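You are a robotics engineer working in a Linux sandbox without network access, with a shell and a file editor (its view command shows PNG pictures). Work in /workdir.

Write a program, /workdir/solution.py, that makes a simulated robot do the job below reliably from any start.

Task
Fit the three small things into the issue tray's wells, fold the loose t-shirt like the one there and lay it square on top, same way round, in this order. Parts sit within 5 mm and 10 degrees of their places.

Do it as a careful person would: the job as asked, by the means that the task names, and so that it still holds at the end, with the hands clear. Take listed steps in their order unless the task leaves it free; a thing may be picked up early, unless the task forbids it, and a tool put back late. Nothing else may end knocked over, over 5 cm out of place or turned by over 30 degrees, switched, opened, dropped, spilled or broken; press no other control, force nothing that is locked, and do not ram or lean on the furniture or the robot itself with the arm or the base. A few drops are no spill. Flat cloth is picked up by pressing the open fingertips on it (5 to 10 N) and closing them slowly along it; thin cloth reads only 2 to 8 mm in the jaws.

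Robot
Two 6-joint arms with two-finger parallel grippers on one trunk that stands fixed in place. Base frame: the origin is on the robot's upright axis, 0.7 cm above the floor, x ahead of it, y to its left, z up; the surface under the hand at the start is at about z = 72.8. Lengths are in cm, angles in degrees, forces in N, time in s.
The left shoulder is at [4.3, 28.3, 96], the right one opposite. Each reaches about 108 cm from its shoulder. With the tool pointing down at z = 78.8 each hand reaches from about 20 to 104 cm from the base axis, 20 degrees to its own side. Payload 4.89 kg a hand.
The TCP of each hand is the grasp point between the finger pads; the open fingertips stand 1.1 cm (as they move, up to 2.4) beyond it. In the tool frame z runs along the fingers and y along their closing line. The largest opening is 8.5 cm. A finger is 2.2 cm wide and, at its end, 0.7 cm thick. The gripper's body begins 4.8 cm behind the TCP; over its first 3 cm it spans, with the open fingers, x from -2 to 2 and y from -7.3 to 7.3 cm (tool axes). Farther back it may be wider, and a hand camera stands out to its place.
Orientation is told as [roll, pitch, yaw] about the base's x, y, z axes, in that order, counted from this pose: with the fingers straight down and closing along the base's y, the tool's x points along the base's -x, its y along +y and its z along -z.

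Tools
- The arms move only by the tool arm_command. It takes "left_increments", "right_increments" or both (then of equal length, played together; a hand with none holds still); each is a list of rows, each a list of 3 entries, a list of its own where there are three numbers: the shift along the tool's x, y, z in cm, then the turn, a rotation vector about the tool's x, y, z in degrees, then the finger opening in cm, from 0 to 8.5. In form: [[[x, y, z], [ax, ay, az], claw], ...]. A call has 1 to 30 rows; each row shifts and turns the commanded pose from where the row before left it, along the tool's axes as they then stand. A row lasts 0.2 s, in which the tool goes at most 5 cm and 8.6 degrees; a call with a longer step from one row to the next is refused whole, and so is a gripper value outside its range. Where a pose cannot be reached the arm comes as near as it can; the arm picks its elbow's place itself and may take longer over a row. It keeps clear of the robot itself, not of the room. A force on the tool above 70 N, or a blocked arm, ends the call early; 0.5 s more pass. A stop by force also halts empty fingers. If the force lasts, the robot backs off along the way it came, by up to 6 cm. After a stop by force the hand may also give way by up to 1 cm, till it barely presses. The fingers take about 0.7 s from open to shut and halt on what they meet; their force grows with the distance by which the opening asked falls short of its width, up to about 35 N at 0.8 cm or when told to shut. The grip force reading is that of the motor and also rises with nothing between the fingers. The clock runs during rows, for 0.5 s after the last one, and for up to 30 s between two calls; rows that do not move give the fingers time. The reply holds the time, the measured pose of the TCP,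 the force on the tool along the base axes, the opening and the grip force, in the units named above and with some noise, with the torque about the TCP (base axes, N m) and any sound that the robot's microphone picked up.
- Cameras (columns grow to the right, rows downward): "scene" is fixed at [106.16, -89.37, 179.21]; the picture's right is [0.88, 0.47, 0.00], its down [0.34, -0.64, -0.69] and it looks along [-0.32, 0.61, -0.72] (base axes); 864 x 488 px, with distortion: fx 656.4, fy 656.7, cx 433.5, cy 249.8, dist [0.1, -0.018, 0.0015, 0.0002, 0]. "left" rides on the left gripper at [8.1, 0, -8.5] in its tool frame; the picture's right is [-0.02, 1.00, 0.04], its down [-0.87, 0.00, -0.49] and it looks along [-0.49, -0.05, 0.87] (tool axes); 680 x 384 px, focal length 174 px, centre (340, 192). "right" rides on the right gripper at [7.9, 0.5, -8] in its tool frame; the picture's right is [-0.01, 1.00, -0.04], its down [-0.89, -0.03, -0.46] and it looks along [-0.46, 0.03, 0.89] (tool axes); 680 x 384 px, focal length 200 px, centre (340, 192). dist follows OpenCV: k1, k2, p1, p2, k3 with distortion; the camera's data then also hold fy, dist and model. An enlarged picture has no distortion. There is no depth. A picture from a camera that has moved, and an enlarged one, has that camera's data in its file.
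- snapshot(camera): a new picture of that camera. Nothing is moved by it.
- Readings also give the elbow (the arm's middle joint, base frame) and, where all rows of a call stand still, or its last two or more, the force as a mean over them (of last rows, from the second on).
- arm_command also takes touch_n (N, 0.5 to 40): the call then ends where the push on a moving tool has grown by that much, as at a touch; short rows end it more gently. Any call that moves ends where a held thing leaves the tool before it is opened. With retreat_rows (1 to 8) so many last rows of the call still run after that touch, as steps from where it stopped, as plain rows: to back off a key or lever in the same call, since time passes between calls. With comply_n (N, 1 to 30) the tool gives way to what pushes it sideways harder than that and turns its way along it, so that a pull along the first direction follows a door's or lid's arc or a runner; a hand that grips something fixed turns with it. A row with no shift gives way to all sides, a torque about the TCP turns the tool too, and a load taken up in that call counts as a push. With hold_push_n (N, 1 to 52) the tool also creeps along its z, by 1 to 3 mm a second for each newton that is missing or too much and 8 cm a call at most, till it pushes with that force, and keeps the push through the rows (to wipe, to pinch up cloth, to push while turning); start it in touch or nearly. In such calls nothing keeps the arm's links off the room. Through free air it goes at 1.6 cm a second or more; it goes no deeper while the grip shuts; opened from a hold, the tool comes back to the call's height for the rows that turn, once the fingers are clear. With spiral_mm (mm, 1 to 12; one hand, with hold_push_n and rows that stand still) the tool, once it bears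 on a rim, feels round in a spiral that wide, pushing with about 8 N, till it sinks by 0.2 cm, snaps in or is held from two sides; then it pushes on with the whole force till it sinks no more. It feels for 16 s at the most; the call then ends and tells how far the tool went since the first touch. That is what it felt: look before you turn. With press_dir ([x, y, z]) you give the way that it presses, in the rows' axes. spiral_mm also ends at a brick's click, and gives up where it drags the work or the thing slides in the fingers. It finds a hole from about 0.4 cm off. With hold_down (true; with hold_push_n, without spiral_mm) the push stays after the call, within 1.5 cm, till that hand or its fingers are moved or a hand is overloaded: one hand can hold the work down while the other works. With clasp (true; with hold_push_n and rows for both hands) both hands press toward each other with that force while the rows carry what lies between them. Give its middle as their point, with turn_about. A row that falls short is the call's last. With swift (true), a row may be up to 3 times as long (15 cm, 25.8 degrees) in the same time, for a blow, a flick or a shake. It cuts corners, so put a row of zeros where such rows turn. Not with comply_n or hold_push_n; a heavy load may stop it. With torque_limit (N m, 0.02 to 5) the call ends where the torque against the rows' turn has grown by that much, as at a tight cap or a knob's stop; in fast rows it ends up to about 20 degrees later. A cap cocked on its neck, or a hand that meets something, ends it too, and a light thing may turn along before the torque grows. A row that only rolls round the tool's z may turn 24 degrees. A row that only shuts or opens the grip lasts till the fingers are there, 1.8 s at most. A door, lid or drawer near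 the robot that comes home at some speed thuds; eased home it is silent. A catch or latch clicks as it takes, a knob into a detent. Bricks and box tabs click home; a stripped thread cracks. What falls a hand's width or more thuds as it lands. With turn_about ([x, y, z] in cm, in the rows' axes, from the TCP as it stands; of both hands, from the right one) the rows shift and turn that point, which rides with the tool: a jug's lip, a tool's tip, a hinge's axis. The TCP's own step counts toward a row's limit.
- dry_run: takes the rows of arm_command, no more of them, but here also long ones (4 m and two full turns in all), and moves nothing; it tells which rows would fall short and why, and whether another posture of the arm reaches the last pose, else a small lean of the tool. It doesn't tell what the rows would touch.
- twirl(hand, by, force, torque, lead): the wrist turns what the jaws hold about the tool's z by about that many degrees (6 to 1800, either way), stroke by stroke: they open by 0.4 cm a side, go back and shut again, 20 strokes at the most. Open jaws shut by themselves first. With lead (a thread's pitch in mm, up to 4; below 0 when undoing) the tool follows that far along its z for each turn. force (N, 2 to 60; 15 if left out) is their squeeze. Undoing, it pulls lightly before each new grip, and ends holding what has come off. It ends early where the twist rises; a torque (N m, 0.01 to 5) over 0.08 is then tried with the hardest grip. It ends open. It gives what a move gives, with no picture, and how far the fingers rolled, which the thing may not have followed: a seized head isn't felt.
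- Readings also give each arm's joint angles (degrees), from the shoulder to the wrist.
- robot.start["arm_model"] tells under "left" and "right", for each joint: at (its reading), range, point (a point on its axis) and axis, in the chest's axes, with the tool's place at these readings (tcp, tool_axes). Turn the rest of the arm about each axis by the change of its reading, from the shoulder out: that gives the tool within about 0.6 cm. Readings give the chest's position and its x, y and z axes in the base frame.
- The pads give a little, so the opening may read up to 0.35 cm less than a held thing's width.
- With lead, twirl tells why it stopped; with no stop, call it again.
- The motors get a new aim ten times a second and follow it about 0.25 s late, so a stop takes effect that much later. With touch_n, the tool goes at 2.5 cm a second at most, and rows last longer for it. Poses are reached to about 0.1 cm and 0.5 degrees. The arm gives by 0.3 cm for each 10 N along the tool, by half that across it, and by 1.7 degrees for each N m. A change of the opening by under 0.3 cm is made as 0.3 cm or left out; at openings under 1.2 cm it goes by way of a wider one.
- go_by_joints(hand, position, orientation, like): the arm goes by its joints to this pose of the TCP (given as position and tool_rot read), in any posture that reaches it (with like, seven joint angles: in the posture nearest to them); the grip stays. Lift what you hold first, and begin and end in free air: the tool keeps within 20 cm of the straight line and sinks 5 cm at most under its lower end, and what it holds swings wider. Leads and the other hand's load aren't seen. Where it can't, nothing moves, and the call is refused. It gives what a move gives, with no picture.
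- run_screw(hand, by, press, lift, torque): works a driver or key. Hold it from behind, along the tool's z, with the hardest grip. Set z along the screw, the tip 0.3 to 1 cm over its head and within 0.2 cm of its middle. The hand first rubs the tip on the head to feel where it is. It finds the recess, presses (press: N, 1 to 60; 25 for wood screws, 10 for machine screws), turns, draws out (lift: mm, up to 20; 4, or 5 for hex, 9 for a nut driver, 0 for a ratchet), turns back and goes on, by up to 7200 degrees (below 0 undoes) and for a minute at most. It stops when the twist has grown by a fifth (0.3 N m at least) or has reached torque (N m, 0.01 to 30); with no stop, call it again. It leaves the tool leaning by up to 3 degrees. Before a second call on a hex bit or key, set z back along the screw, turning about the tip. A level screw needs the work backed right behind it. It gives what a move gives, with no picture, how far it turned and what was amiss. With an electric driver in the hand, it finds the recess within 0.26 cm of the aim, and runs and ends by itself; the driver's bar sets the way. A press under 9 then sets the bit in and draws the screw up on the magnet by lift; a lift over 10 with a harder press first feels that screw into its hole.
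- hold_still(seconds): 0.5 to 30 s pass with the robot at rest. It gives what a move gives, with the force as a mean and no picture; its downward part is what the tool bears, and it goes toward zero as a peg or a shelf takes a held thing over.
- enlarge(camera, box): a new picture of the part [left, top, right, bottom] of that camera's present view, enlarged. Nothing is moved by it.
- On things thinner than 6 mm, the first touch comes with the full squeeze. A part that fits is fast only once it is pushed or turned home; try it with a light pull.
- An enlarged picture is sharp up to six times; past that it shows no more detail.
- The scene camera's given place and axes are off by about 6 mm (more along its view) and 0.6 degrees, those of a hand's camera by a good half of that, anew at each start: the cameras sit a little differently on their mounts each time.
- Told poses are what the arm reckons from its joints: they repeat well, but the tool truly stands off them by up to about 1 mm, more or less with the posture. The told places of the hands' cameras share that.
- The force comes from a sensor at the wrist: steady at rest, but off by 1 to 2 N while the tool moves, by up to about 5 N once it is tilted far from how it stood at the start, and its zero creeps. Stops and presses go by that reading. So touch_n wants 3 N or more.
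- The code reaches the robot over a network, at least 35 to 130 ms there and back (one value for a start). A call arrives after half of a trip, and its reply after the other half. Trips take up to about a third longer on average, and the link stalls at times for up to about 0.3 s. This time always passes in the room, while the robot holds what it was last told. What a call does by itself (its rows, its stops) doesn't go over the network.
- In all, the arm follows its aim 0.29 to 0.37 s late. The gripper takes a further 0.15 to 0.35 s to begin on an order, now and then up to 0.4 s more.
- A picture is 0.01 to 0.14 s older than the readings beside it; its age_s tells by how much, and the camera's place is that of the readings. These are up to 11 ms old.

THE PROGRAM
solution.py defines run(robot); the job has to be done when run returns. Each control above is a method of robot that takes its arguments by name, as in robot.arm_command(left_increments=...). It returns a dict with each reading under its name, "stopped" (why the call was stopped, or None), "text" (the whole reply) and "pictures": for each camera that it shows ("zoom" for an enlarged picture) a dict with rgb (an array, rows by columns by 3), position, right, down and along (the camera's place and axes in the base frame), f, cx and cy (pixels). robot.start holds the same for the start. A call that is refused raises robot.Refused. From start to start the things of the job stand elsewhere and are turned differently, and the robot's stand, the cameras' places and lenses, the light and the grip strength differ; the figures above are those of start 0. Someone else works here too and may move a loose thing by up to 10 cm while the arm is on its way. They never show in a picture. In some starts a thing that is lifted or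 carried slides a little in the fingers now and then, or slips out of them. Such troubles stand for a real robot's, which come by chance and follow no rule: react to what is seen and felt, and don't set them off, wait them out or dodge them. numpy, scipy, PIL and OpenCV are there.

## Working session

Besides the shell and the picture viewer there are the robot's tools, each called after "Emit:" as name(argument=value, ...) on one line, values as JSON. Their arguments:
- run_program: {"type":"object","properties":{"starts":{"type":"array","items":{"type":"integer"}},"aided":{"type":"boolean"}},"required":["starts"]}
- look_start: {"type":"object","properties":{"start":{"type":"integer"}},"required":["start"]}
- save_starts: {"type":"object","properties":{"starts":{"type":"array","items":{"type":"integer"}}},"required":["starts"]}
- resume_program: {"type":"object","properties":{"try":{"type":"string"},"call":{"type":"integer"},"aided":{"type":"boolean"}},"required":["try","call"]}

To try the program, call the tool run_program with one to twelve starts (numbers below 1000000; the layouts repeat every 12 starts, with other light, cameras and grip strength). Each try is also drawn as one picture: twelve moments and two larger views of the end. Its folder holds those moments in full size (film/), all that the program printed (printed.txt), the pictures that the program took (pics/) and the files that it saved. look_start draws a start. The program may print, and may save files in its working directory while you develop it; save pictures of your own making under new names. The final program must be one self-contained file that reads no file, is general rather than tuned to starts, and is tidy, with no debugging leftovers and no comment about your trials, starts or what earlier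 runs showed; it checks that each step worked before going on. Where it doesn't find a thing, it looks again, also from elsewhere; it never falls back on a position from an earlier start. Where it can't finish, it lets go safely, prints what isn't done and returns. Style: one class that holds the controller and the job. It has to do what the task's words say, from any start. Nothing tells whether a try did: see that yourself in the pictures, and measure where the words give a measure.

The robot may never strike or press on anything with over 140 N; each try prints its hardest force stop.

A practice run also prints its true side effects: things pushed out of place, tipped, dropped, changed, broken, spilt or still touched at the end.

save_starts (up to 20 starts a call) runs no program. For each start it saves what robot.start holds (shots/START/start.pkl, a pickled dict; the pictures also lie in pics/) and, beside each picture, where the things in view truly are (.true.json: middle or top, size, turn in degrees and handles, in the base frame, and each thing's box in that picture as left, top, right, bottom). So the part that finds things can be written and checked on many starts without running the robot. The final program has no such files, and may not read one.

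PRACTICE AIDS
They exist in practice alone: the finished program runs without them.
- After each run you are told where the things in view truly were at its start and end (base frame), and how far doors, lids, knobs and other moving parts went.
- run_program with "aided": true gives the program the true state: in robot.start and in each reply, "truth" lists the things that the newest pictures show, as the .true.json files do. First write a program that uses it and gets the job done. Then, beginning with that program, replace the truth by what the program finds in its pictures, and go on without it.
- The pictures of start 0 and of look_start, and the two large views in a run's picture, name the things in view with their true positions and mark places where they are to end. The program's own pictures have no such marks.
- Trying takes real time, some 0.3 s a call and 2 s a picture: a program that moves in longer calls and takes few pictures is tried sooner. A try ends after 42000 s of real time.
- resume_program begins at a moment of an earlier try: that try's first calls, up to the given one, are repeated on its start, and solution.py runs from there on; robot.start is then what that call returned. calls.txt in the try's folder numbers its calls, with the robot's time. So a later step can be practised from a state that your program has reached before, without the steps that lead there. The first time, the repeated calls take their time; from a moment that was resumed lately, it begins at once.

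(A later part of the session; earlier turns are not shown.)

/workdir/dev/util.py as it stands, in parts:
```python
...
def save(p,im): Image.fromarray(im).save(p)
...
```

```bash
cd /workdir && python3 -c "
from PIL import Image, ImageDraw
names=['054','064','067','069','071','074','076','078','081','083','086','088','091','093','095','098','100','112','114']
W,H=320,240
im=Image.new('RGB',(W*5,H*4))
for i,n in enumerate(names):
    p=Image.open(f'runs/041_start609714/pics/{n}_zoom.png').convert('RGB'); p.thumbnail((W,H))
    ImageDraw.Draw(p).text((4,4),n,fill=(255,0,255))
    im.paste(p,((i%5)*W,(i//5)*H))
im.save('pics/book609714.png')
"; sed -n 515,660p solution.py
```

```text
                return
            self.slide_tray(aim + (TRAY_DRAWN - aim) / 2, aim)
            if self.tray_miss(self.tray_home) < 1.5:
                aim = aim + 0.8 * (self.tray_home - self.tray)

    # ------------------------------------------------------------------ the small things

    def inspect(self, thing, guess):
        """The place of a thing near the guess, from two close views, or None."""
        top = thing["outline"][0, 2]
        for _ in range(2):
            facing = heading(self.outward("right", guess))
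            pictures = [self.look(guess[:3] + top * UP, (7, 7), 26 - top, facing, lean * turn(facing)[:2, 1])
                        for lean in (12, -12)]
            place = self.fit(pictures, thing["shade"], thing["outline"], guess, (3, 3), thing["yaws"], 0.55)
            if place is None or not -0.8 < place[2] < 3.5:
                return None
            if np.linalg.norm(place[:2] - guess[:2]) < 2:
                return place
            guess = place
        return None

    def still_at(self, thing, place):
        """Whether the camera, from where it is, sees the thing at its place."""
        picture = self.picture_of(place[:3] + thing["outline"][0, 2] * UP, (6, 6))
        seen, score = match_outline(picture, thing["shade"](picture), thing["outline"], place[:3], (2, 2),
                                    place[3:], 0.12)
        return score > 0.4 and np.linalg.norm(seen[:2] - place[:2]) < 0.7

    def find(self, name, last_seen, distance=40):
        """Search the table, beginning where the thing was last. Gives (how it lies, place) or None."""
        for spot in last_seen + SEARCH_SPOTS:
            spot = np.r_[spot[:2], 0.0]
            picture = self.look(spot, (17, 22), distance, heading(self.outward("right", spot)) / 2)
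            for thing in [THINGS[name]] + [FALLEN_TORCH] * (name == "torch"):
                image = thing["shade"](picture)
                matches = [match_outline(picture, image, thing["outline"], spot + height * UP, (15, 20),
                                         thing["yaws"], 0.2) for height in (0, 1.8)]
                place, score = max(matches, key=lambda match: match[1] - 0.05 * match[0][2])
                place = self.inspect(thing, place) if score > 0.6 else None
                if place is not None:
                    return thing, place
        return None

    def grasp_yaw(self, thing, place):
        """A yaw from which the fingers can close on the thing, clear of the tray's rim."""
        facing = heading(self.outward("right", place))
        if not thing["round"]:
            return facing + wrap(place[3] - facing, 180)

        def room(yaw):
            fingers = placed([(x, y * (thing["width"] / 2 + 2), 0) for x in (-1.1, 1.1) for y in (-1, 1)],
                             np.r_[place[:3], yaw])
            return min(0.5, abs((abs(fingers[:, :2]) - TRAY_HALF).max(1).min()))

        return max(facing + np.array([0, 30, -30, 60, -60]), key=room)

    def grasp(self, thing, place, lean=0.0):
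        """Close the right hand on a thing, unless it has been moved. True if it is between the fingers."""
        tip = settled(place)[:3] + thing["tips"] * UP
        pose = self.grasp_pose("right", tip, self.grasp_yaw(thing, place), thing["width"], lean)
        pose[6] = min(OPEN, thing["width"] + 2.4)
        self.go({"right": self.within_reach("right", changed(pose, 9 * UP))})
        if self.still_at(thing, place) and self.lower("right", pose) < 0.4:
            self.grip(["right"], thing["width"] - 1)
            if self.holds(thing):
                return True
        self.let_go(["right"], pose[6])
        return False

    def holds(self, thing):
        return abs(self.width("right") - thing["width"]) < 0.5

    def turn_torch(self, place):
        """Lay the fallen torch down again with its head away from the arm."""
        if self.grasp(FALLEN_TORCH, place):
            down = self.pose("right")
            spin = np.clip(wrap(heading(self.outward("right", place)) - place[3]), -100, 100)
            turned = np.r_[down[:3], down[3] + spin, turn(spin)[:2, :2] @ down[4:6], down[6]]
            turned = self.within_reach("right", turned)
            if self.move({"right": changed(down, 4 * UP)}, {"right": changed(turned, 4 * UP)}):
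                self.lower("right", turned)
            self.let_go(["right"], FALLEN_TORCH["width"] + 2)

    def well(self, thing):
        """The place where a thing belongs, with its lettering square to the tray."""
        return np.r_[placed((*thing["well"], WELL_FLOOR), self.tray), self.tray[3] - 90]

    def seating_pose(self, thing, place):
        """The pose that stands the thing, just grasped at this place, in its well."""
        picked, well = self.pose("right"), self.well(thing)
        foot = placed(FALLEN_FOOT * (thing is FALLEN_TORCH), settled(place))
        foot = (foot - picked[:3]) @ tool_axes(picked) * (1, 0, 1)
        if thing is FALLEN_TORCH:
            pose = np.r_[well[:3], 0, np.hypot(*picked[4:6]) - 93, 0, picked[6]]
        else:
            spin = wrap(well[3] - place[3], 180) * (thing is not THINGS["torch"])
            pose = np.r_[well[:2], max(WELL_FLOOR, DECK - thing["tips"]), picked[3] + spin,
                         turn(spin)[:2, :2] @ picked[4:6], picked[6]]
        return changed(pose, 0.05 * UP - tool_axes(pose) @ foot)

    def bring_to_well(self, thing, place):
        """Lift the grasped thing, lower it into its well, feeling for that if need be, and let go."""
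        picked, seated = self.pose("right"), self.seating_pose(thing, place)
        lifted = self.within_reach("right", changed(picked, (11 if thing is FALLEN_TORCH else 5) * UP))
        if self.move({"right": lifted}, {"right": changed(seated, 4.5 * UP)}, speed=16.0) and self.holds(thing):
            if self.lower("right", seated) > 0.5 and self.holds(thing):
                down = (-UP @ tool_axes(seated)).tolist()
                self.send(["right"], [[self.pose("right")]] * 2, hold_push_n=5.0, spiral_mm=5.0, press_dir=down)
        elif self.holds(thing):
            self.move({"right": lifted}, speed=16.0)
            self.lower("right", picked)
        self.let_go(["right"], thing["width"] + 1.4)

    def is_seated(self, thing, place):
        """Whether a thing stands on the floor of its well, whose walls then keep it within 3 mm."""
        if place is None or thing is FALLEN_TORCH:
            return False
        miss = place - self.well(thing)
        on_floor = miss[2] - np.mean(self.table_heights) < 0.3
        return on_floor and np.hypot(*miss[:2]) < 0.6 and (thing["round"] or abs(wrap(miss[3], 180)) < 8)

    def seat(self, name):
        """Get a thing into its well, going after it if it is moved or slips. True if it sits there."""
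        upright, last_seen = THINGS[name], []
        for _ in range(7):
            thing, place = self.find(name, last_seen) or self.find(name, [], 48) or (None, None)
            if thing is None:
                break
            if not last_seen and abs(place[2]) < 0.5:
                self.table_heights.append(place[2])
            last_seen = [place]
            if thing is FALLEN_TORCH and abs(wrap(place[3] - heading(self.outward("right", place)))) > 60:
                self.turn_torch(place)
            elif not self.is_seated(thing, place) and self.grasp(thing, place, 30.0 * (thing is FALLEN_TORCH)):
                self.bring_to_well(thing, place)
                last_seen = [self.pose("right"), place]
                thing, place = upright, self.inspect(upright, self.well(upright))
                if not self.is_seated(thing, place):
                    self.find_tray()
            if self.is_seated(thing, place):
                return True
        return False

    # ------------------------------------------------------------------ the t-shirt
```

View /workdir/pics/book609714.png

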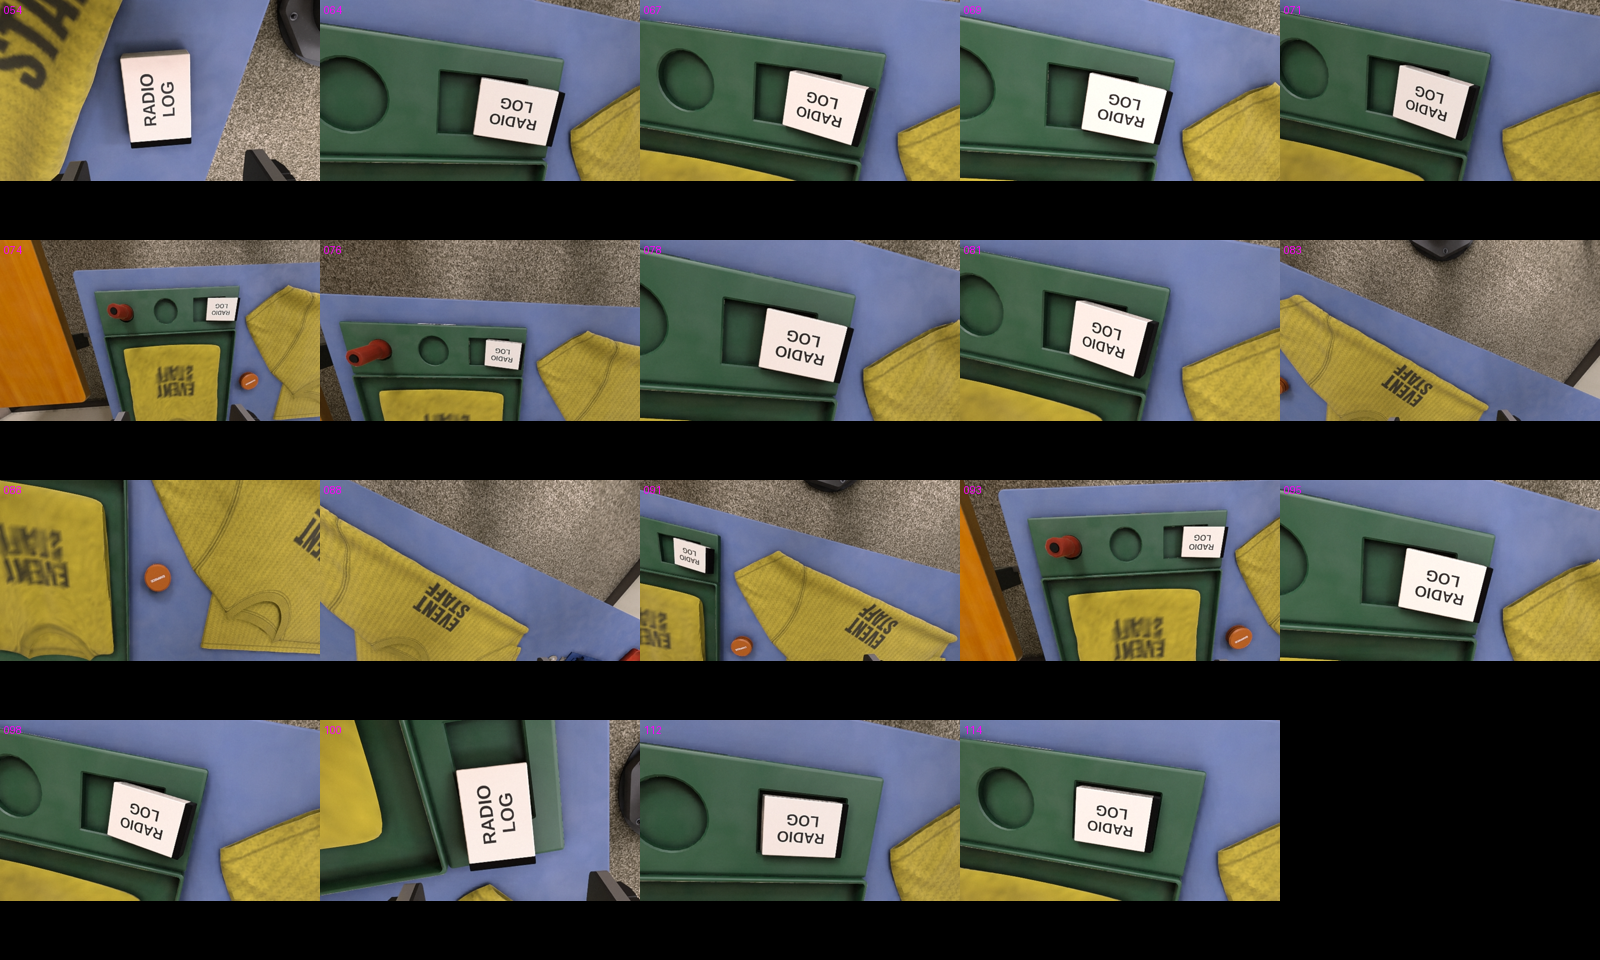

